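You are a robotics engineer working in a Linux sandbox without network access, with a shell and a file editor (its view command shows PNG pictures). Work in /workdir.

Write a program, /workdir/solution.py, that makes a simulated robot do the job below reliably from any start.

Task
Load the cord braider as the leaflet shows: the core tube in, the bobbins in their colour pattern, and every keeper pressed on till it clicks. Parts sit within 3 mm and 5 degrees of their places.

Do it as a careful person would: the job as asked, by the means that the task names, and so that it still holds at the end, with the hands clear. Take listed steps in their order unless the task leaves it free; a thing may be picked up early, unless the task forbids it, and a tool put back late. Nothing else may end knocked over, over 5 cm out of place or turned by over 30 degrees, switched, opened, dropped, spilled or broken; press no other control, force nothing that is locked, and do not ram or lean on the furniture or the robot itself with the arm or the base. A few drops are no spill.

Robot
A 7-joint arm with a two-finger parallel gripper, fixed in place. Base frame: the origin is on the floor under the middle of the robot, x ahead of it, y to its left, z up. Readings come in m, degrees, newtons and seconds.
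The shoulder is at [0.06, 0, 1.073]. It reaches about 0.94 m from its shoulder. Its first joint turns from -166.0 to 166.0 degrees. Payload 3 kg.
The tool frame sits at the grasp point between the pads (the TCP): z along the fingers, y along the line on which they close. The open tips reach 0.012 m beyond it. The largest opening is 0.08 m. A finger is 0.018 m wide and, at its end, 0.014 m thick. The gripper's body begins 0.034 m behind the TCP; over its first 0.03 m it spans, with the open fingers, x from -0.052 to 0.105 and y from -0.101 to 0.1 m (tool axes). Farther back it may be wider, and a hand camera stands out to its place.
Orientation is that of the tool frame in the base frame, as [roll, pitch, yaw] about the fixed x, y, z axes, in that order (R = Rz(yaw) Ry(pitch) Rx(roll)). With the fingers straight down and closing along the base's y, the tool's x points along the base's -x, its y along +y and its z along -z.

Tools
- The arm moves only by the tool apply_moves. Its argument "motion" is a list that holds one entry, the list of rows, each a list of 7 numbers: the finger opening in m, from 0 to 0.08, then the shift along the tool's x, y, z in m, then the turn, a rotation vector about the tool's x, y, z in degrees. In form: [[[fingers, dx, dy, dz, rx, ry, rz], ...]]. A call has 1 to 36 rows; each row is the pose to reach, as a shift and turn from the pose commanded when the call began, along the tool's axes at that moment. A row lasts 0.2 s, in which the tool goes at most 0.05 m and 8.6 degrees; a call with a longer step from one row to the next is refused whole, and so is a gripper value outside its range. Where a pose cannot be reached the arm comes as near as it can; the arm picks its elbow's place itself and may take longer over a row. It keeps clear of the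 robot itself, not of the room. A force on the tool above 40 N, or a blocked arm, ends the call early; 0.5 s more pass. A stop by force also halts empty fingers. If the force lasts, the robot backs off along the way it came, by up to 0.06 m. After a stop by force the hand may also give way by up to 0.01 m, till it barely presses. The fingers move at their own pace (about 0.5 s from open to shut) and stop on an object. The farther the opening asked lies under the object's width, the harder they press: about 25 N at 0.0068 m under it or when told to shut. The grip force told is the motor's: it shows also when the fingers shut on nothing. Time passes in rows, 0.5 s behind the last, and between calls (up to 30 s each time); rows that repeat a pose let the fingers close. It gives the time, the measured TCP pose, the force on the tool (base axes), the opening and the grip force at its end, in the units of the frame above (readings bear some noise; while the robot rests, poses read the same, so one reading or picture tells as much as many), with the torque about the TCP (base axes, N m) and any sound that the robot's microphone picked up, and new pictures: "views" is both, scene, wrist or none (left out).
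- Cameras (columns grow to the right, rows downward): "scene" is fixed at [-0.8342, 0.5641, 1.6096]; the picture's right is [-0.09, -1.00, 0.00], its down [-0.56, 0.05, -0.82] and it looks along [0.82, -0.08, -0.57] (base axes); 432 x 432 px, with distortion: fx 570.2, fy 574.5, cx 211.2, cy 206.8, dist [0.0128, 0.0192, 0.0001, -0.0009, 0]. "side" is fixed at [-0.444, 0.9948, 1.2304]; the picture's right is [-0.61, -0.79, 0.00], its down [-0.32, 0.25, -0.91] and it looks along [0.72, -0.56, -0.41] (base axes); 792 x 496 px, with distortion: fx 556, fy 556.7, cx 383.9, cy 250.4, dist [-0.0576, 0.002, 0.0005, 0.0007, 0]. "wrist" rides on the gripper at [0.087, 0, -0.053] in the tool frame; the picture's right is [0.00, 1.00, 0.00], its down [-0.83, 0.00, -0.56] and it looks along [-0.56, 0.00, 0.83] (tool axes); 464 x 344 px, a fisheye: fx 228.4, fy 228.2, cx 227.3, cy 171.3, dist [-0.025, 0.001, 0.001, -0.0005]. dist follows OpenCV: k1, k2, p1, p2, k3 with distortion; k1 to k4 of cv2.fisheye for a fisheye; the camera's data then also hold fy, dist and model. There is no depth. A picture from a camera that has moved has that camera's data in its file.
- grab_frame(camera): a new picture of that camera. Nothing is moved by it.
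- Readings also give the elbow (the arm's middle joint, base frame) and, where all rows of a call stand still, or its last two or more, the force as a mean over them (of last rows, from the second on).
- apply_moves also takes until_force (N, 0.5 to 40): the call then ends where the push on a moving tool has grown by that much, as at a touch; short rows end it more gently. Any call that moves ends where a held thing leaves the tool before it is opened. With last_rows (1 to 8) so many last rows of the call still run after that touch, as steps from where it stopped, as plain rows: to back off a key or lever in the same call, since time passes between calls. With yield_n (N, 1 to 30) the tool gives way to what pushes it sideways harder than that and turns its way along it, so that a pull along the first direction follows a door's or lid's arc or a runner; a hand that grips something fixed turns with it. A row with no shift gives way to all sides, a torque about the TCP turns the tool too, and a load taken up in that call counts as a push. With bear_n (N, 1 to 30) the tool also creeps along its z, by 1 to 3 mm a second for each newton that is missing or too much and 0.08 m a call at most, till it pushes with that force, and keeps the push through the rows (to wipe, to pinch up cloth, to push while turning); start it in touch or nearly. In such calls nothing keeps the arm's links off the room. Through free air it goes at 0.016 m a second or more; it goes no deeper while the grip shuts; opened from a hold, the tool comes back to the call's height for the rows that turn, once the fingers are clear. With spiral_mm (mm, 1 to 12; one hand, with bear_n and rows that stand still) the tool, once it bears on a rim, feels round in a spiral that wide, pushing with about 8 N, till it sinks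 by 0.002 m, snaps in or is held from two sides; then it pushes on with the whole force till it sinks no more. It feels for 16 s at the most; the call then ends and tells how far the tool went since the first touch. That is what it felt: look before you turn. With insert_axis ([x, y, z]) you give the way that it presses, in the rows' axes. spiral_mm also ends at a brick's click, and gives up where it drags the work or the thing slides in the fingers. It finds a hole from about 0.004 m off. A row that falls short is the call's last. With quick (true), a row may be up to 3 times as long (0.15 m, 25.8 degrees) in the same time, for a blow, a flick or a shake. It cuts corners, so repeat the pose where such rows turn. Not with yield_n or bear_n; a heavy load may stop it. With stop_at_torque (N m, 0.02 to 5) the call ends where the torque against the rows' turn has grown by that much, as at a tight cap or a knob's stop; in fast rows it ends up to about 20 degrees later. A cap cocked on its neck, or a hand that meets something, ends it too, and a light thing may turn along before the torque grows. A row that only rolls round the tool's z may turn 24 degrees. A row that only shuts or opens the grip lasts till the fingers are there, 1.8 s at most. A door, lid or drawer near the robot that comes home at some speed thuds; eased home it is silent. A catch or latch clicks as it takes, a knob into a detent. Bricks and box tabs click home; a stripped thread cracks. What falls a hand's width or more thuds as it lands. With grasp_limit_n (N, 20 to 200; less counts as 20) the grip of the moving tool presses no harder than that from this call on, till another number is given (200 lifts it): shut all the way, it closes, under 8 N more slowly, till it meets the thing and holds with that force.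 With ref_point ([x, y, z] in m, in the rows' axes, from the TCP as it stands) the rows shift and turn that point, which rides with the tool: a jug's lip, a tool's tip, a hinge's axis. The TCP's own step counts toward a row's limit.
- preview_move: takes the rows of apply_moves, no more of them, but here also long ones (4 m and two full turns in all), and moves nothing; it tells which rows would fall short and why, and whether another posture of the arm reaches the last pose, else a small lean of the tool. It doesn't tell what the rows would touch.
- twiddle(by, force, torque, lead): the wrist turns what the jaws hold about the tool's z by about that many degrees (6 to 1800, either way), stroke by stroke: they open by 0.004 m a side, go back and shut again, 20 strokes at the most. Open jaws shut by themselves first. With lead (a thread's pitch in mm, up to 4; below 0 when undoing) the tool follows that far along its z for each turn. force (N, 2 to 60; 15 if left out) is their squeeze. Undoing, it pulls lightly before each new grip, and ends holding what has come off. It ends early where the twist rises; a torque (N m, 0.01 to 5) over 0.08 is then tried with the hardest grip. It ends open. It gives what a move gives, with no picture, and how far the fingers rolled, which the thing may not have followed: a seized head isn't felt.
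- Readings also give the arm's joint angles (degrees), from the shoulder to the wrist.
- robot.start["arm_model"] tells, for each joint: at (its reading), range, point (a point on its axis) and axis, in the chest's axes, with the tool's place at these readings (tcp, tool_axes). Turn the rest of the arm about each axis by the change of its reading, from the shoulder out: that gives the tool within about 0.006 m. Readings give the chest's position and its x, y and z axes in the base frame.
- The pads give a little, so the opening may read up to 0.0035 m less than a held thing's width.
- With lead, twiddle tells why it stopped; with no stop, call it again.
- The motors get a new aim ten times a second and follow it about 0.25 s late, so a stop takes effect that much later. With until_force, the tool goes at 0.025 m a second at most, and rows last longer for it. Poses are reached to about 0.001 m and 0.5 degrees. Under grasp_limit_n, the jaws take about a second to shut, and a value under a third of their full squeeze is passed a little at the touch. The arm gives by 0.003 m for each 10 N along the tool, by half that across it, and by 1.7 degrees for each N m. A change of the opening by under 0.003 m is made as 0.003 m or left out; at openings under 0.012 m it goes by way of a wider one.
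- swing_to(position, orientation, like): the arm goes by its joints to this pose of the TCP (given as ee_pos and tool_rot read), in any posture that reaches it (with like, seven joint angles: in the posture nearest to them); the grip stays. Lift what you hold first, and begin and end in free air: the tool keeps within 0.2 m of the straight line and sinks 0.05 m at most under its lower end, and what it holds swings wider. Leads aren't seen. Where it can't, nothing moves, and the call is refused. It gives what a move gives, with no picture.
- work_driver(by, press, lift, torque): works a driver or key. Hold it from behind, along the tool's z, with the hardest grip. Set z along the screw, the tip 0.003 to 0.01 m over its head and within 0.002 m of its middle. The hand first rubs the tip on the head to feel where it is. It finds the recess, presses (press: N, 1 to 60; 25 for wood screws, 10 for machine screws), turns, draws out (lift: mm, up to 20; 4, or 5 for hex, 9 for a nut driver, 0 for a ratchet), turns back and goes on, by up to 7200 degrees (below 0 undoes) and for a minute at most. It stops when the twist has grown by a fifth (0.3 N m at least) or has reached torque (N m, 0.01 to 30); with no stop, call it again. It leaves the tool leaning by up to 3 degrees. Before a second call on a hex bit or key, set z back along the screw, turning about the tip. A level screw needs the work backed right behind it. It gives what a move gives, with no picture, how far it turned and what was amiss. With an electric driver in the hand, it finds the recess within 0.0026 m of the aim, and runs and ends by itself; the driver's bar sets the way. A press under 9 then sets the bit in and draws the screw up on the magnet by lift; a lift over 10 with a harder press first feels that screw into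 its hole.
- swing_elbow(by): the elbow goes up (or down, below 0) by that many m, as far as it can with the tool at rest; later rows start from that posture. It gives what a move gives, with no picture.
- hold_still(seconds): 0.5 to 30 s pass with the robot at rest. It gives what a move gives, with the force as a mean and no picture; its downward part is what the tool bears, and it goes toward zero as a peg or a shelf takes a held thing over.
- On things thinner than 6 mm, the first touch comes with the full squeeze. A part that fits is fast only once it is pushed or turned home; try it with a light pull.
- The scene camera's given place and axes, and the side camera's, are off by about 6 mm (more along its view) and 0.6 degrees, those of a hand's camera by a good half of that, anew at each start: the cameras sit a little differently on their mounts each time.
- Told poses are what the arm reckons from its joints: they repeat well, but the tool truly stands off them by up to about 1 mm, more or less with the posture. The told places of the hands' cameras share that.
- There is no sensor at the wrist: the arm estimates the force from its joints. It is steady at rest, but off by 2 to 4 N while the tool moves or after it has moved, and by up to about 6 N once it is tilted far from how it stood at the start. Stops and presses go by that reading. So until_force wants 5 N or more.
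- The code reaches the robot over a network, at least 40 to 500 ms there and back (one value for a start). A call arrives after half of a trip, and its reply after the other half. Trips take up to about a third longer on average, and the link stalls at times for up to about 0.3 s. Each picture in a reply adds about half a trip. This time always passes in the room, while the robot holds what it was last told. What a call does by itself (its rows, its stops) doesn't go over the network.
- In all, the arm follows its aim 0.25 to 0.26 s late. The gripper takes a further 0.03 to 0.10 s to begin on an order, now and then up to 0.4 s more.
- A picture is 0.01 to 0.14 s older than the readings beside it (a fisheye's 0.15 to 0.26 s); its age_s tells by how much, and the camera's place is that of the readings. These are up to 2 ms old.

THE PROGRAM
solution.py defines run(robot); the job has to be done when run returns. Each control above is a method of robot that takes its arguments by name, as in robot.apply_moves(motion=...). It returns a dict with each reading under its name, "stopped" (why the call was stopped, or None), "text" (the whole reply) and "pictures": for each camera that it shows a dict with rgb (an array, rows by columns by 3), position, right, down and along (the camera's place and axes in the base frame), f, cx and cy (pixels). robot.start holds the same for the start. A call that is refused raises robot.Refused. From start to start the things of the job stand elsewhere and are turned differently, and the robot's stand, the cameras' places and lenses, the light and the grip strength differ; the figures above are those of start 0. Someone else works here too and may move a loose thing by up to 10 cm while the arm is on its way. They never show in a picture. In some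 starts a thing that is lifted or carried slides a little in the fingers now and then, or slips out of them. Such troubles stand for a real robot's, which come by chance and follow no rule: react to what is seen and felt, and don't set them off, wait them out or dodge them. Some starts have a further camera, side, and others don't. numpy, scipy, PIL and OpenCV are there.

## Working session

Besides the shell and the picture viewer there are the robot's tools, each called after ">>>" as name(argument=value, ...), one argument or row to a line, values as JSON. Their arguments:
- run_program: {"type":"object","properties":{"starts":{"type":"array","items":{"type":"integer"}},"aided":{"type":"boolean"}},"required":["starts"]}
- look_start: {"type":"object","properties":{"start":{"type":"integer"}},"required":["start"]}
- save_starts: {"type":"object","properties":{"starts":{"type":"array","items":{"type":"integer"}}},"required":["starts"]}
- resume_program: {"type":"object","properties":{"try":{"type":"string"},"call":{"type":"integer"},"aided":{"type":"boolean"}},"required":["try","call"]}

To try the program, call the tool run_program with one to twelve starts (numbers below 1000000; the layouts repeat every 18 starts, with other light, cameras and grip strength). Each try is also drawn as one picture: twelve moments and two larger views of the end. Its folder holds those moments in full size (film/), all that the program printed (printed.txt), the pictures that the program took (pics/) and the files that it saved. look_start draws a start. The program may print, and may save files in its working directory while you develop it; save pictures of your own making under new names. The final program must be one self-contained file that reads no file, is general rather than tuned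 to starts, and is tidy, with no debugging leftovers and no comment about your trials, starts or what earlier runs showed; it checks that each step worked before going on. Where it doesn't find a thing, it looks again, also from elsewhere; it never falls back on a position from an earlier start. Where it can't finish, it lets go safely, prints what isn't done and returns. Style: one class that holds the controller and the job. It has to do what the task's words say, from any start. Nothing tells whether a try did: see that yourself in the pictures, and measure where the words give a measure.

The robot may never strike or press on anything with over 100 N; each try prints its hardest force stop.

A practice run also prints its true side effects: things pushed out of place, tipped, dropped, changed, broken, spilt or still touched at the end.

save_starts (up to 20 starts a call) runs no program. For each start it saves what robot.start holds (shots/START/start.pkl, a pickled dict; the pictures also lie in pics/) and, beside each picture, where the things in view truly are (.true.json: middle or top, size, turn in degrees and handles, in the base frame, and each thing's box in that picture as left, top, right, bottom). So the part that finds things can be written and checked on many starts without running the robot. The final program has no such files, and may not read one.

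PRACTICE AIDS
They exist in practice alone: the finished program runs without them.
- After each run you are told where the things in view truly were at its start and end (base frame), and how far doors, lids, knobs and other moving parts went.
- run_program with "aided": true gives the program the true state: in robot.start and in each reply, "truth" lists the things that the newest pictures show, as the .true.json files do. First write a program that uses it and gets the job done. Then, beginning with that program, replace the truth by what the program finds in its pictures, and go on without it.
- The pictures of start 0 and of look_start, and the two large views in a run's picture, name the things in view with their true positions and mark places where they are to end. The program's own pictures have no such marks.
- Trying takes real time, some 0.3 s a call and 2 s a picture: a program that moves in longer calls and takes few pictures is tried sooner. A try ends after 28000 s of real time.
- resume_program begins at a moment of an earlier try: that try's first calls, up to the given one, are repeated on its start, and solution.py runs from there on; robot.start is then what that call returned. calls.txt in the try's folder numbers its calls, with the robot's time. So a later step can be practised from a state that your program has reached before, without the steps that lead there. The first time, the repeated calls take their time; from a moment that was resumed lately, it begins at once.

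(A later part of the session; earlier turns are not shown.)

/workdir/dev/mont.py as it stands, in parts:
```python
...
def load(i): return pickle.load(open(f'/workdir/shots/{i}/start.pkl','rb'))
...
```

View /workdir/dev/m_wrist_0.png

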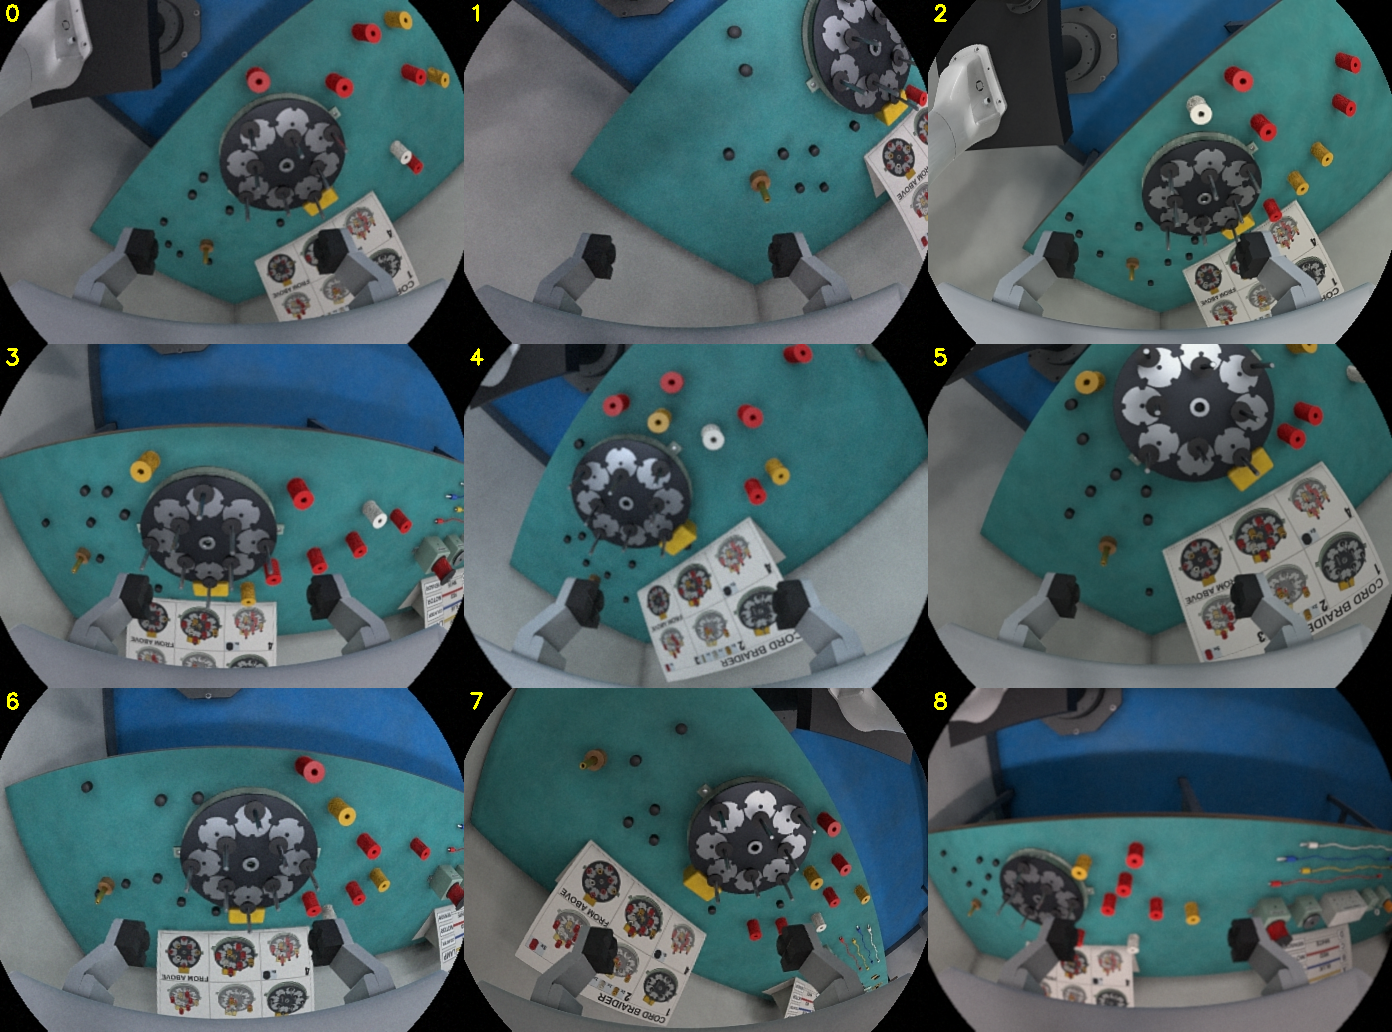

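View /workdir/dev/m_scene_0.png

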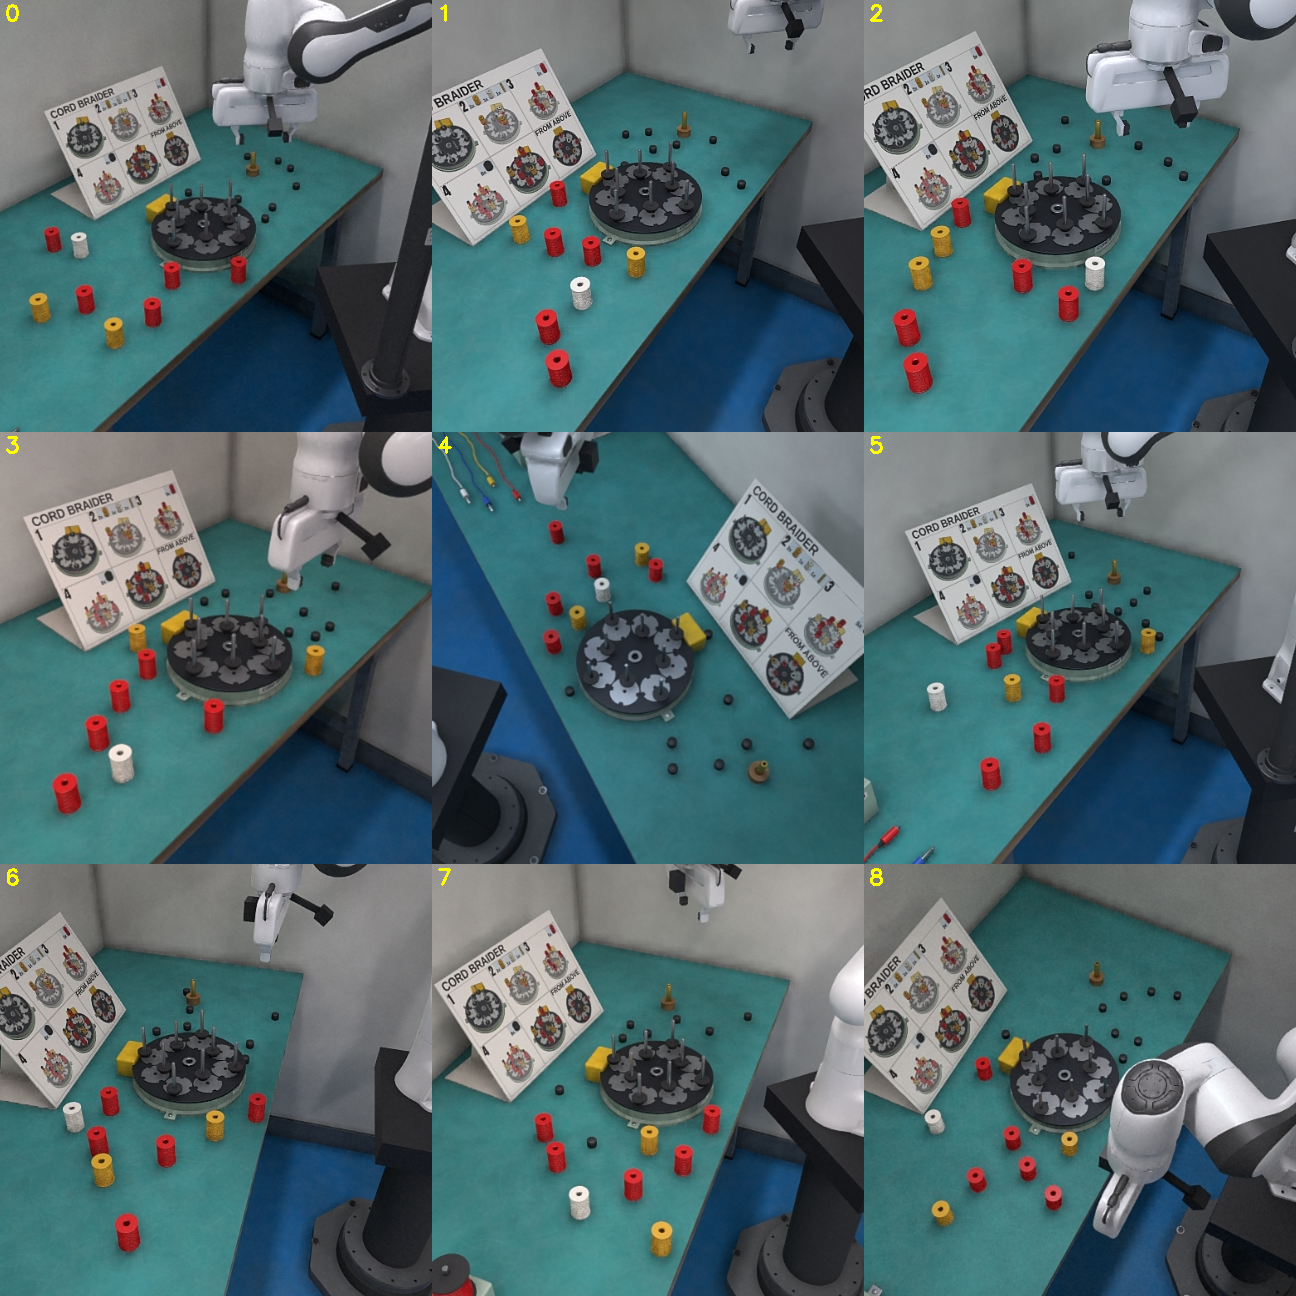

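View /workdir/dev/m_side_0.png

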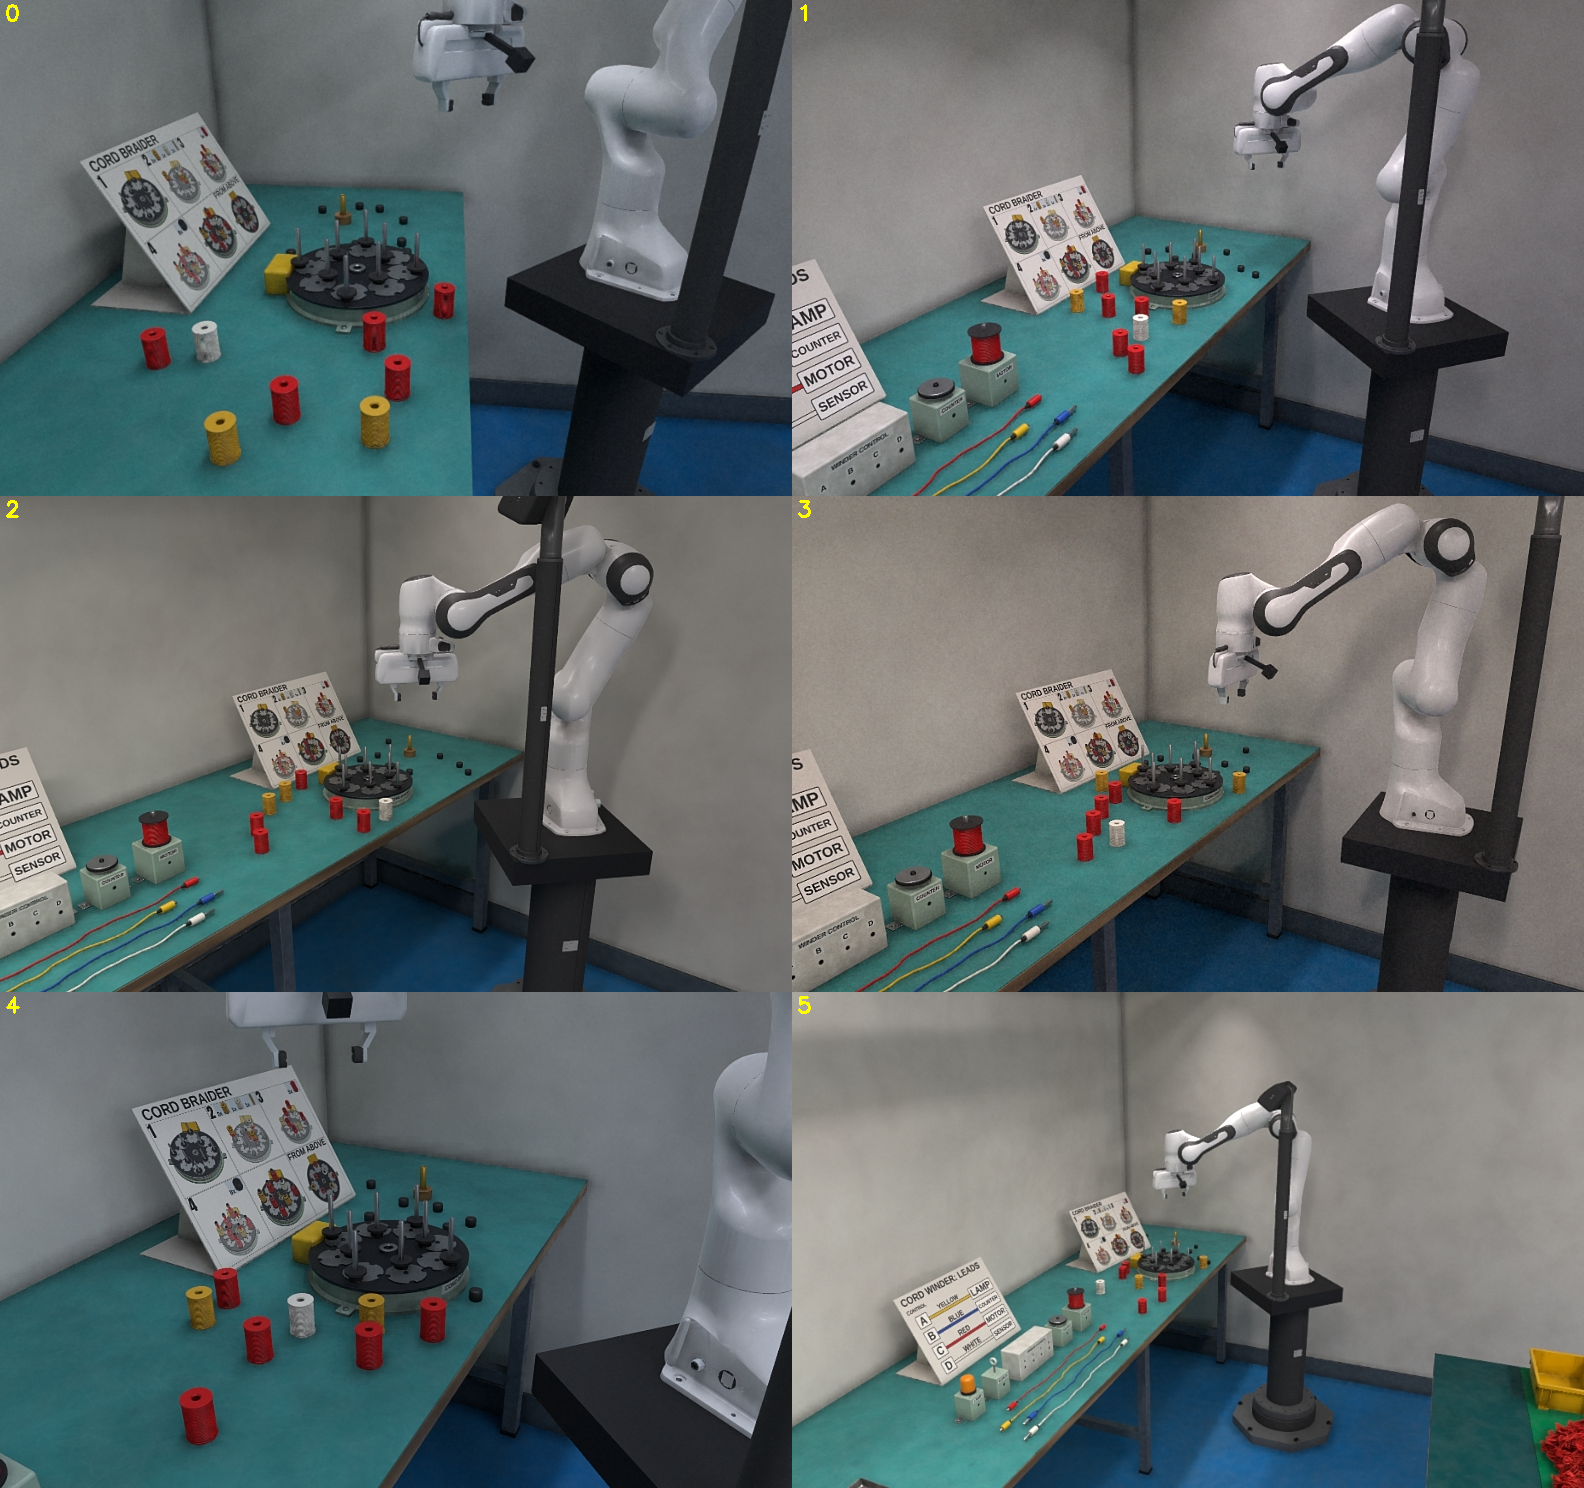

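```bash
cd /workdir && cat > dev/base.py <<'EOF'
import numpy as np, cv2, pickle
from scipy.spatial.transform import Rotation as Rot
def rpy(r): return Rot.from_euler('xyz',r,degrees=True).as_matrix()
class Arm:
    def __init__(s,robot):
        s.r=robot; s.last=robot.start
        s.p=np.array(robot.start['ee_pos'],float); s.R=rpy(robot.start['tool_rot']); s.g=robot.start['opening']
        s.n=0
    def move(s,p=None,R=None,g=None,step=0.045,astep=8.0,hold=0,**kw):
        p=s.p if p is None else np.array(p,float); R=s.R if R is None else R
        g=s.g if g is None else g
        d=s.R.T@(p-s.p); w=Rot.from_matrix(s.R.T@R).as_rotvec(degrees=True)
        n=int(max(1,np.ceil(np.linalg.norm(d)/step),np.ceil(np.linalg.norm(w)/astep)))
        if n+hold>36:
            f=0.5
            s.move(s.p+(p-s.p)*f,s.R@Rot.from_rotvec(w*f,degrees=True).as_matrix(),g,step,astep)
            return s.move(p,R,g,step,astep,hold,**kw)
        rows=[[g,*(d*(i+1)/n),*(w*(i+1)/n)] for i in range(n)]
        rows+= [rows[-1]]*hold
        rows=[[float(x) for x in r] for r in rows]
        o=s.r.apply_moves(motion=[rows],**kw)
        s.last=o; s.g=g
        if o['stopped']:
            s.p=np.array(o['ee_pos'],float); s.R=rpy(o['tool_rot'])
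        else:
            s.p=p; s.R=R
        return o
    def snap(s,name,cam='wrist'):
        o=s.r.grab_frame(camera=cam)
        pic=o['pictures'][cam]
        pickle.dump({'pic':pic,'ee':s.last['ee_pos'],'rot':s.last['tool_rot'],'p':s.p,'R':s.R,'truth':o.get('truth')},open(name+'.pkl','wb'))
        return o
def down(yaw,pitch=0):
    # yaw: direction (deg) that the camera looks to; pitch>0 tilts the view up
    R0=np.array([[-1,0,0],[0,1,0],[0,0,-1.]])
    return Rot.from_euler('z',yaw,degrees=True).as_matrix()@Rot.from_euler('y',-pitch,degrees=True).as_matrix()@R0
EOF
cat > dev/cam.py <<'EOF'
import numpy as np, cv2
def axes(c): return np.array([c['right'],c['down'],c['along']],float)
def project(c,P):
    P=np.asarray(P,float); q=(P-np.array(c['position']))@axes(c).T
    k=c['dist']
    if c['model']=='fisheye':
        r=np.hypot(q[...,0],q[...,1]); th=np.arctan2(r,q[...,2]); t2=th*th
        d=th*(1+t2*(k[0]+t2*(k[1]+t2*(k[2]+t2*k[3]))))/np.maximum(r,1e-12)
        x,y=q[...,0]*d,q[...,1]*d
    else:
        a,b=q[...,0]/q[...,2],q[...,1]/q[...,2]; r2=a*a+b*b
        d=1+r2*(k[0]+r2*(k[1]+r2*k[4]))
        x=a*d+2*k[2]*a*b+k[3]*(r2+2*a*a); y=b*d+k[2]*(r2+2*b*b)+2*k[3]*a*b
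    return np.stack([c['f']*x+c['cx'],c['fy']*y+c['cy']],-1)
def ray(c,uv):
    uv=np.asarray(uv,float); x=(uv[...,0]-c['cx'])/c['f']; y=(uv[...,1]-c['cy'])/c['fy']; k=c['dist']
    if c['model']=='fisheye':
        rd=np.hypot(x,y); th=rd.copy()
        for _ in range(10):
            t2=th*th; th=rd/(1+t2*(k[0]+t2*(k[1]+t2*(k[2]+t2*k[3]))))
        s=np.sin(th)/np.maximum(rd,1e-12); q=np.stack([x*s,y*s,np.cos(th)],-1)
    else:
        a,b=x.copy(),y.copy()
        for _ in range(10):
            r2=a*a+b*b; d=1+r2*(k[0]+r2*(k[1]+r2*k[4]))
            a,b=(x-2*k[2]*a*b-k[3]*(r2+2*a*a))/d,(y-k[2]*(r2+2*b*b)-2*k[3]*a*b)/d
        q=np.stack([a,b,np.ones_like(a)],-1); q/=np.linalg.norm(q,axis=-1,keepdims=True)
    return q@axes(c)
def hit(c,uv,z):
    d=ray(c,uv); o=np.array(c['position']); return o+d*((z-o[2])/d[...,2])[...,None]
def plane(c,o,ex,ey,w,h,res,interp=cv2.INTER_CUBIC):
    u=(np.arange(int(w/res))+.5)*res-w/2; v=(np.arange(int(h/res))+.5)*res-h/2
    P=np.array(o)+u[None,:,None]*np.array(ex)+v[:,None,None]*np.array(ey)
    uv=project(c,P).astype(np.float32)
    return cv2.remap(c['rgb'],uv[...,0],uv[...,1],interp)
def tri(cs,uvs):
    A=np.zeros((3,3));b=np.zeros(3)
    for c,uv in zip(cs,uvs):
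        d=ray(c,np.array(uv,float));M=np.eye(3)-np.outer(d,d);A+=M;b+=M@np.array(c['position'])
    return np.linalg.solve(A,b)
EOF
python3 -c "
import sys; sys.path.insert(0,'dev')
from cam import *; from mont import load
s=load(0);P=s['pictures']
print('centre',tri([P['scene'],P['side'],P['wrist']],[(204,223),(357,267),(286,165)]))
print('leaf TL',tri([P['scene'],P['side']],[(44,111),(81,160)]))
print('leaf TR',tri([P['scene'],P['side']],[(163,66),(197,113)]))
print('leaf BL',tri([P['scene'],P['side'],P['wrist']],[(95,219),(191,313),(373,191)]))
print('leaf BR',tri([P['scene'],P['side'],P['wrist']],[(201,160),(271,226),(255,259)]))
print('box',tri([P['scene'],P['side'],P['wrist']],[(158,203),(280,260),(322,203)]))
"

```

```text
centre [0.29758995 0.47716599 0.78808807]
leaf TL [0.48469861 0.85600926 1.01214626]
leaf TR [0.78306772 0.55944289 1.00495664]
leaf BL [0.40156925 0.754423   0.74557555]
leaf BR [0.68291038 0.45398198 0.74136739]
box [0.39566712 0.58223087 0.79166094]
```

>>> look_start(
  start=4,
)

```text
t: 0.0
ee_pos: [0.2951, 0.4603, 1.1215]
tool_rot: [180.0, 0.0, -180.0]
wrist_force: [0.0, 0.0, 0.0]
torque: [0.0, 0.0, 0.0]
opening: 0.08
finger_force: 0.0
joint angles: [62.8, -7.2, 0.1, 119.4, 0.0, 67.8, 62.9]
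elbow: [0.0791, 0.0379, 1.397]
chest position: [-0.0, -0.0001, 1.0731]
chest axes: [[1.0, 0.0, 0.0], [0.0, 1.0, 0.0], [0.0, 0.0, 1.0]]
pictures: runs/002_start4/pics/000_scene.png, runs/002_start4/pics/000_wrist.png, runs/002_start4/pics/000_side.png
```

```bash
cd /workdir && cat dev/base.py > solution.py && cat >> solution.py <<'EOF'
def run(robot):
    a=Arm(robot)
    print(robot.start.get('truth'))
    C=np.array([0.2976,0.4772,0.788])
    TL=np.array([0.4847,0.856,1.009]);TR=np.array([0.783,0.559,1.009]);BL=np.array([0.4016,0.7544,0.743])
    ex=(TR-TL)/np.linalg.norm(TR-TL); ey=(BL-TL)/np.linalg.norm(BL-TL)
    n=np.cross(ey,ex); n/=np.linalg.norm(n); print(n)
    cam=np.array([0.087,0,-0.053])
    R=down(45)
    a.move([C[0],C[1],1.0],R); a.snap('top0')
    a.move([C[0]+0.08,C[1]+0.08,0.95],R); a.snap('top1')
    a.move([C[0]+0.03,C[1]+0.03,0.92],R); a.snap('top2')
    a.move([C[0],C[1],0.90],R); a.snap('top3')
    a.move([C[0]-0.06,C[1]-0.06,0.90],R); a.snap('top4')
    a.move([C[0]-0.13,C[1]-0.13,0.90],R); a.snap('top5')
    a.move([C[0],C[1],1.0],R)
    R=down(45,40)
    a.move([C[0],C[1],1.0],R); a.snap('leaf_all')
    k=0
    for v,d in ((0.085,0.16),(0.19,0.17)):
        for u in (0.07,0.21,0.35):
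            c=TL+ex*u+ey*v+n*d
            if v>0.1: R=down(45,25); c=c+np.array([0,0,0.02])
            o=a.move(c-R@cam,R,hold=2); print(o['text']); a.snap(f'leaf{k}'); k+=1
    a.move([C[0],C[1],1.0],R)
EOF
```

```text
(no output)
```

>>> run_program(
  starts=[0],
  aided=true,
)

```text
start 0: the program ran to its end; ended at 40 s after 28 calls; force stops 0; side effects: none; picture: runs/003_start0/film.png
truly, at the start (base frame, m): red bobbin middle [0.028, 0.603, 0.766], turned 7.0 degrees; gold bobbin middle [-0.022, 0.679, 0.766], turned -35.0 degrees; red bobbin middle [0.138, 0.558, 0.766], turned 116.0 degrees; white bobbin middle [0.27, 0.773, 0.766], turned 148.0 degrees; red bobbin middle [0.3, 0.84, 0.766], turned -144.0 degrees; red bobbin middle [0.142, 0.406, 0.766], turned -125.0 degrees; gold bobbin middle [0.065, 0.837, 0.766], turned -92.0 degrees; red bobbin middle [0.08, 0.745, 0.766], turned -165.0 degrees; brass core tube middle [0.602, 0.298, 0.775], turned -45.0 degrees; bobbin keeper middle [0.505, 0.497, 0.748], turned -147.0 degrees; bobbin keeper middle [0.508, 0.188, 0.748], turned -46.0 degrees; bobbin keeper middle [0.692, 0.301, 0.748], turned 161.0 degrees; bobbin keeper middle [0.608, 0.183, 0.748], turned -7.0 degrees; bobbin keeper middle [0.656, 0.211, 0.748], turned 30.0 degrees; bobbin keeper middle [0.41, 0.276, 0.748], turned 50.0 degrees; bobbin keeper middle [0.459, 0.363, 0.748], turned -97.0 degrees
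truly, at the end (base frame, m): red bobbin middle [0.028, 0.603, 0.766], turned 7.0 degrees; gold bobbin middle [-0.022, 0.679, 0.766], turned -35.0 degrees; red bobbin middle [0.138, 0.558, 0.766], turned 116.0 degrees; white bobbin middle [0.27, 0.773, 0.766], turned 148.0 degrees; red bobbin middle [0.3, 0.84, 0.766], turned -144.0 degrees; red bobbin middle [0.142, 0.406, 0.766], turned -125.0 degrees; gold bobbin middle [0.065, 0.837, 0.766], turned -92.0 degrees; red bobbin middle [0.08, 0.745, 0.766], turned -165.0 degrees; brass core tube middle [0.602, 0.298, 0.775], turned -45.0 degrees; bobbin keeper middle [0.505, 0.497, 0.748], turned -147.0 degrees; bobbin keeper middle [0.508, 0.188, 0.748], turned -46.0 degrees; bobbin keeper middle [0.692, 0.301, 0.748], turned 161.0 degrees; bobbin keeper middle [0.608, 0.183, 0.748], turned -7.0 degrees; bobbin keeper middle [0.656, 0.211, 0.748], turned 30.0 degrees; bobbin keeper middle [0.41, 0.276, 0.748], turned 50.0 degrees; bobbin keeper middle [0.459, 0.363, 0.748], turned -97.0 degrees
es: [55.2, 46.0, 8.2, 71.3, -33.5, 27.3, 38.9]
elbow: [0.213, 0.24, 1.2341]
joints allow a turn about the tool's z of: [120.0, -260.0]
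chest position: [0.0, -0.0001, 1.073]
chest axes: [[1.0, 0.0, 0.0], [0.0, 1.0, 0.0], [0.0, 0.0, 1.0]]
t: 24.6
ee_pos: [0.5795, 0.6479, 1.0188]
tool_rot: [179.9, 40.1, -135.0]
wrist_force: [-1.2, -1.6, -0.3]
mean force: [-0.72, -1.29, -0.2]
torque: [0.0, -0.18, 0.25]
opening: 0.08
finger_force: 0.0
joint angles: [40.8, 40.5, 12.5, 82.5, -29.5, 19.5, 26.9]
elbow: [0.2499, 0.187, 1.261]
joints allow a turn about the tool's z of: [140.0, -250.0]
chest position: [0.0, -0.0001, 1.073]
chest axes: [[1.0, -0.0001, 0.0], [0.0001, 1.0, 0.0], [0.0, 0.0, 1.0]]
t: 27.4
ee_pos: [0.6786, 0.5493, 1.0194]
tool_rot: [-180.0, 40.1, -135.0]
wrist_force: [1.3, -1.0, 1.7]
mean force: [1.12, -1.02, 1.65]
torque: [-0.21, 0.07, 0.37]
opening: 0.08
finger_force: 0.0
joint angles: [24.4, 41.0, 20.4, 84.3, -23.5, 17.7, 10.2]
elbow: [0.29, 0.1359, 1.2609]
joints allow a turn about the tool's z of: [150.0, -240.0]
chest position: [0.0, -0.0001, 1.073]
chest axes: [[1.0, -0.0001, 0.0], [0.0001, 1.0, 0.0], [0.0, 0.0, 1.0]]
t: 31.0
ee_pos: [0.4449, 0.7049, 0.9229]
tool_rot: [-179.9, 25.0, -135.0]
wrist_force: [0.0, -0.8, -1.2]
mean force: [-0.19, -1.07, -1.24]
torque: [-0.07, 0.0, 0.16]
opening: 0.08
finger_force: 0.0
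joint angles: [52.6, 45.8, 12.0, 80.5, -27.9, 32.7, 35.0]
elbow: [0.218, 0.235, 1.2351]
joints allow a turn about the tool's z of: [120.0, -260.0]
chest position: [0.0, -0.0001, 1.073]
chest axes: [[1.0, 0.0001, 0.0], [-0.0001, 1.0, 0.0], [0.0, 0.0, 1.0]]
t: 33.9
ee_pos: [0.5441, 0.6063, 0.9225]
tool_rot: [-179.9, 25.0, -135.0]
wrist_force: [1.0, 0.0, 1.5]
mean force: [0.5, -0.48, 1.22]
torque: [-0.19, 0.14, 0.06]
opening: 0.08
finger_force: 0.1
joint angles: [38.9, 40.9, 14.5, 90.4, -24.7, 26.3, 22.9]
elbow: [0.2551, 0.1839, 1.259]
joints allow a turn about the tool's z of: [140.0, -250.0]
chest position: [0.0, -0.0001, 1.073]
chest axes: [[1.0, -0.0001, 0.0], [0.0001, 1.0, 0.0], [0.0, 0.0, 1.0]]
t: 36.8
ee_pos: [0.6431, 0.5068, 0.9223]
tool_rot: [-179.9, 25.0, -135.0]
wrist_force: [1.3, -0.4, 0.4]
mean force: [0.91, -0.53, 0.64]
torque: [-0.12, 0.18, 0.21]
opening: 0.08
finger_force: 0.0
joint angles: [23.5, 41.3, 19.9, 91.6, -22.0, 25.2, 8.9]
elbow: [0.2939, 0.1321, 1.2592]
joints allow a turn about the tool's z of: [150.0, -240.0]
chest position: [0.0, -0.0001, 1.073]
chest axes: [[1.0, -0.0001, 0.0], [0.0001, 1.0, 0.0], [0.0, 0.0, 1.0]]
```

```bash
cd /workdir && ls runs/003_start0 runs/003_start0/pics && head -c 600 runs/003_start0/printed.txt; cat > dev/v1.py <<'EOF'
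import sys; sys.path.insert(0,'/workdir/dev')
from cam import *; import pickle
D='/workdir/runs/003_start0/'
L=lambda n: pickle.load(open(D+n+'.pkl','rb'))['pic']
TL=np.array([0.4847,0.856,1.009]);TR=np.array([0.783,0.559,1.009]);BL=np.array([0.4016,0.7544,0.743])
ex=(TR-TL)/np.linalg.norm(TR-TL); ey=(BL-TL)/np.linalg.norm(BL-TL)
ims=[];k=0
for v in (0.095,0.225):
    for u in (0.07,0.21,0.35):
        ims.append(plane(L(f'leaf{k}'),TL+ex*u+ey*v,ex,ey,0.16,0.17,0.0003)); k+=1
cv2.imwrite('/workdir/dev/a.png',np.vstack([np.hstack(ims[:3]),np.hstack(ims[3:])])[:,:,::-1])
ims=[L(f'top{k}')['rgb'] for k in range(6)]
cv2.imwrite('/workdir/dev/b.png',np.vstack([np.hstack(ims[:3]),np.hstack(ims[3:])])[:,:,::-1])
EOF
python3 dev/v1.py
```

```text
runs/003_start0:
calls.txt
film
film.png
leaf0.pkl
leaf1.pkl
leaf2.pkl
leaf3.pkl
leaf4.pkl
leaf5.pkl
leaf_all.pkl
pics
printed.txt
solution.py
top0.pkl
top1.pkl
top2.pkl
top3.pkl
top4.pkl
top5.pkl

runs/003_start0/pics:
000_scene.json
000_scene.png
000_side.json
000_side.png
000_wrist.json
000_wrist.png
002_wrist.json
002_wrist.png
004_wrist.json
004_wrist.png
007_wrist.json
007_wrist.png
009_wrist.json
009_wrist.png
011_wrist.json
011_wrist.png
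014_wrist.json
014_wrist.png
017_wrist.json
017_wrist.png
020_wrist.json
020_wrist.png
023_wrist.json
023_wrist.png
025_wrist.json
025_wrist.png
028_wrist.json
028_wrist.png
030_wrist.json
030_wrist.png
033_wrist.json
033_wrist.png
[{'name': 'red bobbin', 'centre': [0.028, 0.603, 0.766], 'size': [0.036, 0.036, 0.052], 'yaw': 7.0, 'tilt': 0, 'foot_top_z': [0.74, 0.792]}, {'name': 'gold bobbin', 'centre': [-0.022, 0.679, 0.766], 'size': [0.036, 0.036, 0.052], 'yaw': -35.0, 'tilt': 0, 'foot_top_z': [0.74, 0.792]}, {'name': 'red bobbin', 'centre': [0.138, 0.558, 0.766], 'size': [0.036, 0.036, 0.052], 'yaw': 116.0, 'tilt': 0, 'foot_top_z': [0.74, 0.792]}, {'name': 'white bobbin', 'centre': [0.27, 0.773, 0.766], 'size': [0.036, 0.036, 0.052], 'yaw': 148.0, 'tilt': 0, 'foot_top_z': [0.74, 0.792]}, {'name': 'red bobbin', 'centre
```

View /workdir/dev/a.png

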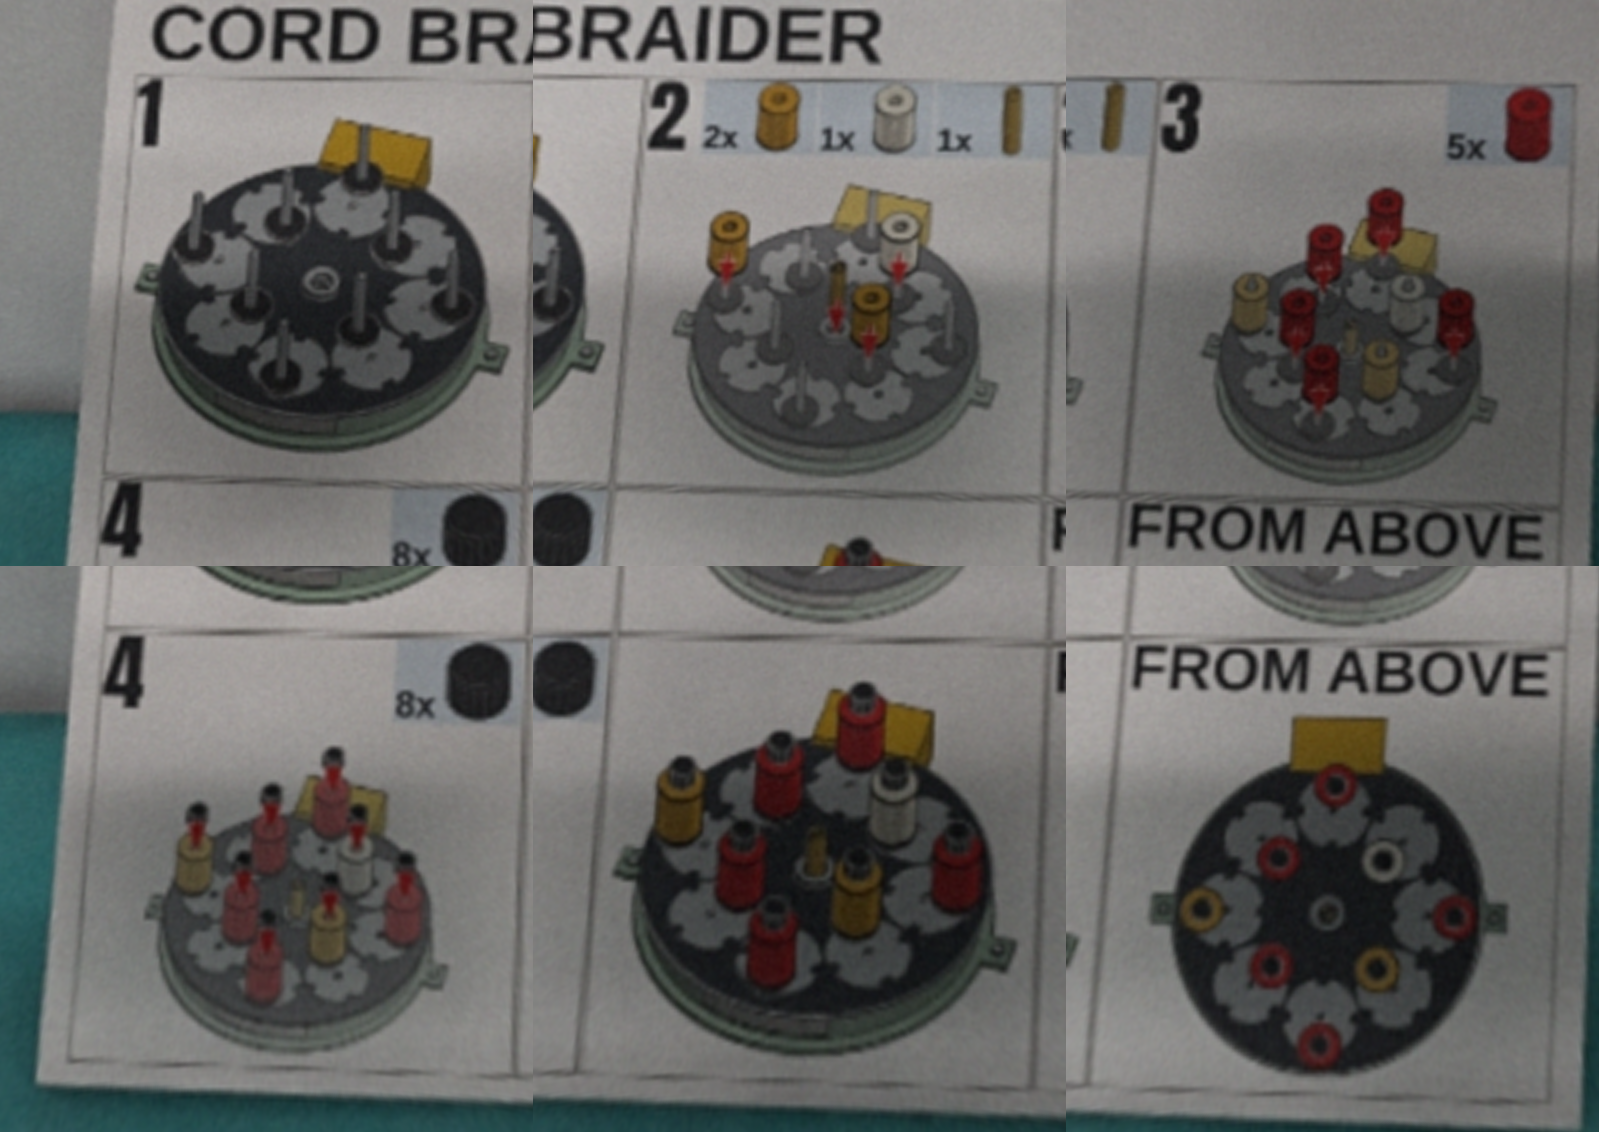

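View /workdir/dev/b.png

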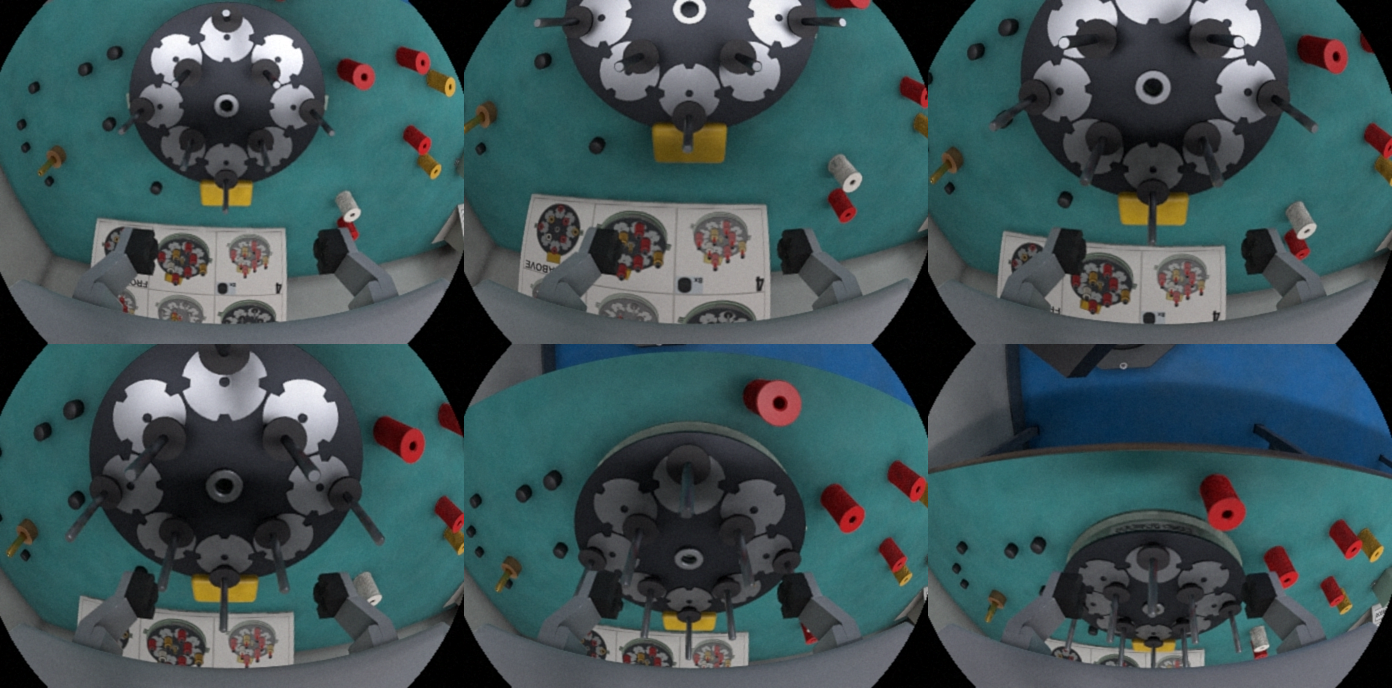

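>>> save_starts(
  starts=[18,19,20,21,22,23,24,25,26,27,28,29,30,31,32,33,34,35,36,54],
)

```text
shots/18: start.pkl, pics/000_scene.true.json, pics/000_wrist.true.json, pics/000_side.true.json
shots/19: start.pkl, pics/000_scene.true.json, pics/000_wrist.true.json, pics/000_side.true.json
shots/20: start.pkl, pics/000_scene.true.json, pics/000_wrist.true.json, pics/000_side.true.json
shots/21: start.pkl, pics/000_scene.true.json, pics/000_wrist.true.json, pics/000_side.true.json
shots/22: start.pkl, pics/000_scene.true.json, pics/000_wrist.true.json, pics/000_side.true.json
shots/23: start.pkl, pics/000_scene.true.json, pics/000_wrist.true.json, pics/000_side.true.json
shots/24: start.pkl, pics/000_scene.true.json, pics/000_wrist.true.json, pics/000_side.true.json
shots/25: start.pkl, pics/000_scene.true.json, pics/000_wrist.true.json, pics/000_side.true.json
shots/26: start.pkl, pics/000_scene.true.json, pics/000_wrist.true.json, pics/000_side.true.json
shots/27: start.pkl, pics/000_scene.true.json, pics/000_wrist.true.json, pics/000_side.true.json
shots/28: start.pkl, pics/000_scene.true.json, pics/000_wrist.true.json, pics/000_side.true.json
shots/29: start.pkl, pics/000_scene.true.json, pics/000_wrist.true.json, pics/000_side.true.json
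shots/30: start.pkl, pics/000_scene.true.json, pics/000_wrist.true.json, pics/000_side.true.json
shots/31: start.pkl, pics/000_scene.true.json, pics/000_wrist.true.json, pics/000_side.true.json
shots/32: start.pkl, pics/000_scene.true.json, pics/000_wrist.true.json, pics/000_side.true.json
shots/33: start.pkl, pics/000_scene.true.json, pics/000_wrist.true.json, pics/000_side.true.json
shots/34: start.pkl, pics/000_scene.true.json, pics/000_wrist.true.json, pics/000_side.true.json
shots/35: start.pkl, pics/000_scene.true.json, pics/000_wrist.true.json, pics/000_side.true.json
shots/36: start.pkl, pics/000_scene.true.json, pics/000_wrist.true.json, pics/000_side.true.json
shots/54: start.pkl, pics/000_scene.true.json, pics/000_wrist.true.json, pics/000_side.true.json
```

```bash
cd /workdir && cat > dev/tr.py <<'EOF'
import pickle,json,numpy as np
def truth(i):
    s=pickle.load(open(f'/workdir/shots/{i}/start.pkl','rb'))
    T={}
    for c in s['pictures']:
        for t in json.load(open(f'/workdir/shots/{i}/pics/000_{c}.true.json'))['things']:
            T[(t['name'],tuple(t['centre']))]=t
    return list(T.values())
if __name__=='__main__':
  for i in list(range(37))+[54]:
    s=pickle.load(open(f'/workdir/shots/{i}/start.pkl','rb'))
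    T=truth(i)
    d=lambda t: np.hypot(t['centre'][0]-.06,t['centre'][1])
    b=sorted(d(t) for t in T if t['name'].endswith(' bobbin')); k=sorted(d(t) for t in T if 'keeper' in t['name']); c=[d(t) for t in T if 'tube' in t['name']]
    print(i,list(s['pictures']),len(T),'bob',np.round(b[:1]+b[-3:],3),'keep',np.round(k[:1]+k[-2:],3),'tube',np.round(c,3),s['ee_pos'], T[0]['foot_top_z'])
EOF
python3 dev/tr.py
```

```text
0 ['scene', 'wrist', 'side'] 16 bob [0.414 0.801 0.837 0.874] keep [0.446 0.667 0.7  ] tube [0.619] [0.1559, 0.3634, 1.094] [0.74, 0.792]
1 ['scene', 'wrist', 'side'] 16 bob [0.602 0.778 0.799 0.85 ] keep [0.399 0.735 0.78 ] tube [0.656] [0.4267, 0.2305, 1.0482] [0.74, 0.792]
2 ['scene', 'wrist', 'side'] 16 bob [0.481 0.795 0.808 0.815] keep [0.356 0.692 0.752] tube [0.607] [0.0452, 0.4069, 1.0844] [0.74, 0.792]
3 ['scene', 'wrist', 'side'] 16 bob [0.448 0.79  0.814 0.818] keep [0.5   0.771 0.784] tube [0.697] [0.4597, 0.2078, 1.045] [0.74, 0.792]
4 ['scene', 'wrist', 'side'] 16 bob [0.38  0.653 0.695 0.708] keep [0.349 0.694 0.814] tube [0.702] [0.2951, 0.4603, 1.1215] [0.74, 0.792]
5 ['scene', 'wrist', 'side'] 16 bob [0.365 0.719 0.74  0.827] keep [0.352 0.614 0.817] tube [0.619] [0.3523, 0.4057, 1.0713] [0.74, 0.792]
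6 ['scene', 'wrist', 'side'] 16 bob [0.419 0.75  0.752 0.792] keep [0.425 0.674 0.706] tube [0.663] [0.4428, 0.0774, 1.0688] [0.74, 0.792]
7 ['scene', 'wrist', 'side'] 16 bob [0.297 0.621 0.632 0.649] keep [0.391 0.555 0.569] tube [0.558] [0.2633, -0.3545, 1.1062] [0.74, 0.792]
8 ['scene', 'wrist', 'side'] 16 bob [0.492 0.737 0.765 0.804] keep [0.451 0.589 0.743] tube [0.681] [0.2963, 0.3788, 1.1151] [0.74, 0.792]
9 ['scene', 'wrist', 'side'] 16 bob [0.45  0.709 0.776 0.808] keep [0.394 0.688 0.734] tube [0.7] [0.3972, 0.103, 1.1337] [0.74, 0.792]
10 ['scene', 'wrist', 'side'] 16 bob [0.513 0.784 0.789 0.828] keep [0.397 0.734 0.812] tube [0.682] [0.2882, 0.39, 1.1303] [0.74, 0.792]
11 ['scene', 'wrist', 'side'] 16 bob [0.403 0.721 0.73  0.834] keep [0.402 0.749 0.759] tube [0.721] [0.4769, 0.0924, 1.0491] [0.74, 0.792]
12 ['scene', 'wrist', 'side'] 16 bob [0.604 0.768 0.864 0.87 ] keep [0.443 0.787 0.806] tube [0.73] [0.3527, 0.3332, 1.0399] [0.74, 0.792]
13 ['scene', 'wrist', 'side'] 16 bob [0.481 0.687 0.743 0.81 ] keep [0.378 0.585 0.594] tube [0.619] [0.2311, 0.4489, 1.1355] [0.74, 0.792]
14 ['scene', 'wrist', 'side'] 16 bob [0.404 0.671 0.755 0.779] keep [0.308 0.582 0.657] tube [0.583] [0.4693, -0.1651, 1.0937] [0.74, 0.792]
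15 ['scene', 'wrist', 'side'] 16 bob [0.358 0.643 0.648 0.665] keep [0.431 0.649 0.673] tube [0.633] [0.1126, 0.3588, 1.094] [0.74, 0.792]
16 ['scene', 'wrist', 'side'] 16 bob [0.607 0.838 0.853 0.882] keep [0.477 0.678 0.765] tube [0.687] [0.394, 0.1136, 1.1214] [0.74, 0.792]
17 ['scene', 'wrist', 'side'] 16 bob [0.514 0.726 0.803 0.822] keep [0.341 0.63  0.704] tube [0.539] [0.3997, 0.0854, 1.0315] [0.74, 0.792]
18 ['scene', 'wrist', 'side'] 16 bob [0.414 0.801 0.837 0.874] keep [0.446 0.667 0.7  ] tube [0.619] [0.4958, 0.2003, 1.1292] [0.74, 0.792]
19 ['scene', 'wrist', 'side'] 16 bob [0.601 0.778 0.799 0.849] keep [0.399 0.734 0.78 ] tube [0.656] [-0.0383, 0.4694, 1.0801] [0.74, 0.792]
20 ['scene', 'wrist', 'side'] 16 bob [0.481 0.795 0.808 0.815] keep [0.356 0.692 0.751] tube [0.607] [0.4029, 0.3365, 1.0965] [0.74, 0.792]
21 ['scene', 'wrist', 'side'] 16 bob [0.448 0.789 0.814 0.818] keep [0.5   0.771 0.784] tube [0.697] [0.4051, -0.1762, 1.0884] [0.74, 0.792]
22 ['scene', 'wrist', 'side'] 16 bob [0.38  0.653 0.695 0.708] keep [0.349 0.694 0.814] tube [0.702] [0.1561, 0.4523, 1.1155] [0.74, 0.792]
23 ['scene', 'wrist', 'side'] 16 bob [0.365 0.719 0.74  0.827] keep [0.352 0.614 0.817] tube [0.619] [0.3782, 0.1468, 1.091] [0.74, 0.792]
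24 ['scene', 'wrist', 'side'] 16 bob [0.419 0.749 0.753 0.792] keep [0.425 0.674 0.705] tube [0.663] [0.4305, 0.2239, 1.0625] [0.74, 0.792]
25 ['scene', 'wrist', 'side'] 16 bob [0.297 0.621 0.632 0.649] keep [0.391 0.555 0.569] tube [0.558] [0.4441, -0.1029, 1.0826] [0.74, 0.792]
26 ['scene', 'wrist', 'side'] 16 bob [0.492 0.737 0.765 0.804] keep [0.451 0.589 0.743] tube [0.681] [0.3705, 0.303, 1.1058] [0.74, 0.792]
27 ['scene', 'wrist', 'side'] 16 bob [0.45  0.709 0.776 0.808] keep [0.394 0.688 0.734] tube [0.7] [0.465, -0.0178, 1.0762] [0.74, 0.792]
28 ['scene', 'wrist', 'side'] 16 bob [0.513 0.784 0.789 0.828] keep [0.397 0.734 0.812] tube [0.682] [0.4221, 0.2396, 1.0821] [0.74, 0.792]
29 ['scene', 'wrist', 'side'] 16 bob [0.403 0.721 0.73  0.834] keep [0.402 0.749 0.759] tube [0.721] [0.491, 0.226, 1.0905] [0.74, 0.792]
30 ['scene', 'wrist', 'side'] 16 bob [0.604 0.768 0.864 0.87 ] keep [0.443 0.787 0.806] tube [0.73] [0.2832, 0.4347, 1.0608] [0.74, 0.792]
31 ['scene', 'wrist', 'side'] 16 bob [0.481 0.687 0.743 0.81 ] keep [0.378 0.585 0.594] tube [0.619] [0.1938, 0.4176, 1.1175] [0.74, 0.792]
32 ['scene', 'wrist', 'side'] 16 bob [0.404 0.671 0.755 0.779] keep [0.308 0.582 0.657] tube [0.583] [0.3885, -0.2135, 1.1343] [0.74, 0.792]
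33 ['scene', 'wrist', 'side'] 16 bob [0.358 0.643 0.648 0.665] keep [0.43  0.649 0.673] tube [0.633] [0.3943, 0.1527, 1.0755] [0.74, 0.792]
34 ['scene', 'wrist', 'side'] 16 bob [0.607 0.838 0.853 0.882] keep [0.477 0.678 0.765] tube [0.687] [0.4247, -0.1474, 1.0767] [0.74, 0.792]
35 ['scene', 'wrist', 'side'] 16 bob [0.514 0.726 0.803 0.822] keep [0.341 0.63  0.704] tube [0.539] [0.5384, -0.0294, 1.058] [0.74, 0.792]
36 ['scene', 'wrist', 'side'] 16 bob [0.414 0.801 0.837 0.874] keep [0.446 0.667 0.7  ] tube [0.619] [0.4153, 0.2507, 1.0982] [0.74, 0.792]
54 ['scene', 'wrist', 'side'] 16 bob [0.414 0.801 0.837 0.874] keep [0.446 0.667 0.7  ] tube [0.619] [0.429, 0.2935, 1.0667] [0.74, 0.792]
```

```bash
cd /workdir && cat > dev/v2.py <<'EOF'
import sys; sys.path.insert(0,'/workdir/dev')
from cam import *; import pickle
D='/workdir/runs/003_start0/'
L=lambda n: pickle.load(open(D+n+'.pkl','rb'))['pic']
C=np.array([0.2976,0.4772,0.785]); a=np.radians(45)
ex=np.array([np.sin(a),-np.cos(a),0]); ey=-np.array([np.cos(a),np.sin(a),0])
ims=[plane(L(n),C,ex,ey,0.32,0.32,0.0004) for n in ('top0','top3')]
im=np.hstack(ims); im=(255*(im/255.)**0.6).astype(np.uint8)
cv2.imwrite('/workdir/dev/a.png',im[:,:,::-1])
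im=cv2.resize(L('top4')['rgb'][60:300,90:370],None,fx=5,fy=5,interpolation=cv2.INTER_CUBIC); im=(255*(im/255.)**0.6).astype(np.uint8)
cv2.imwrite('/workdir/dev/b.png',im[::-1,::-1,::-1])
EOF
python3 dev/v2.py
```

```text
(no output)
```

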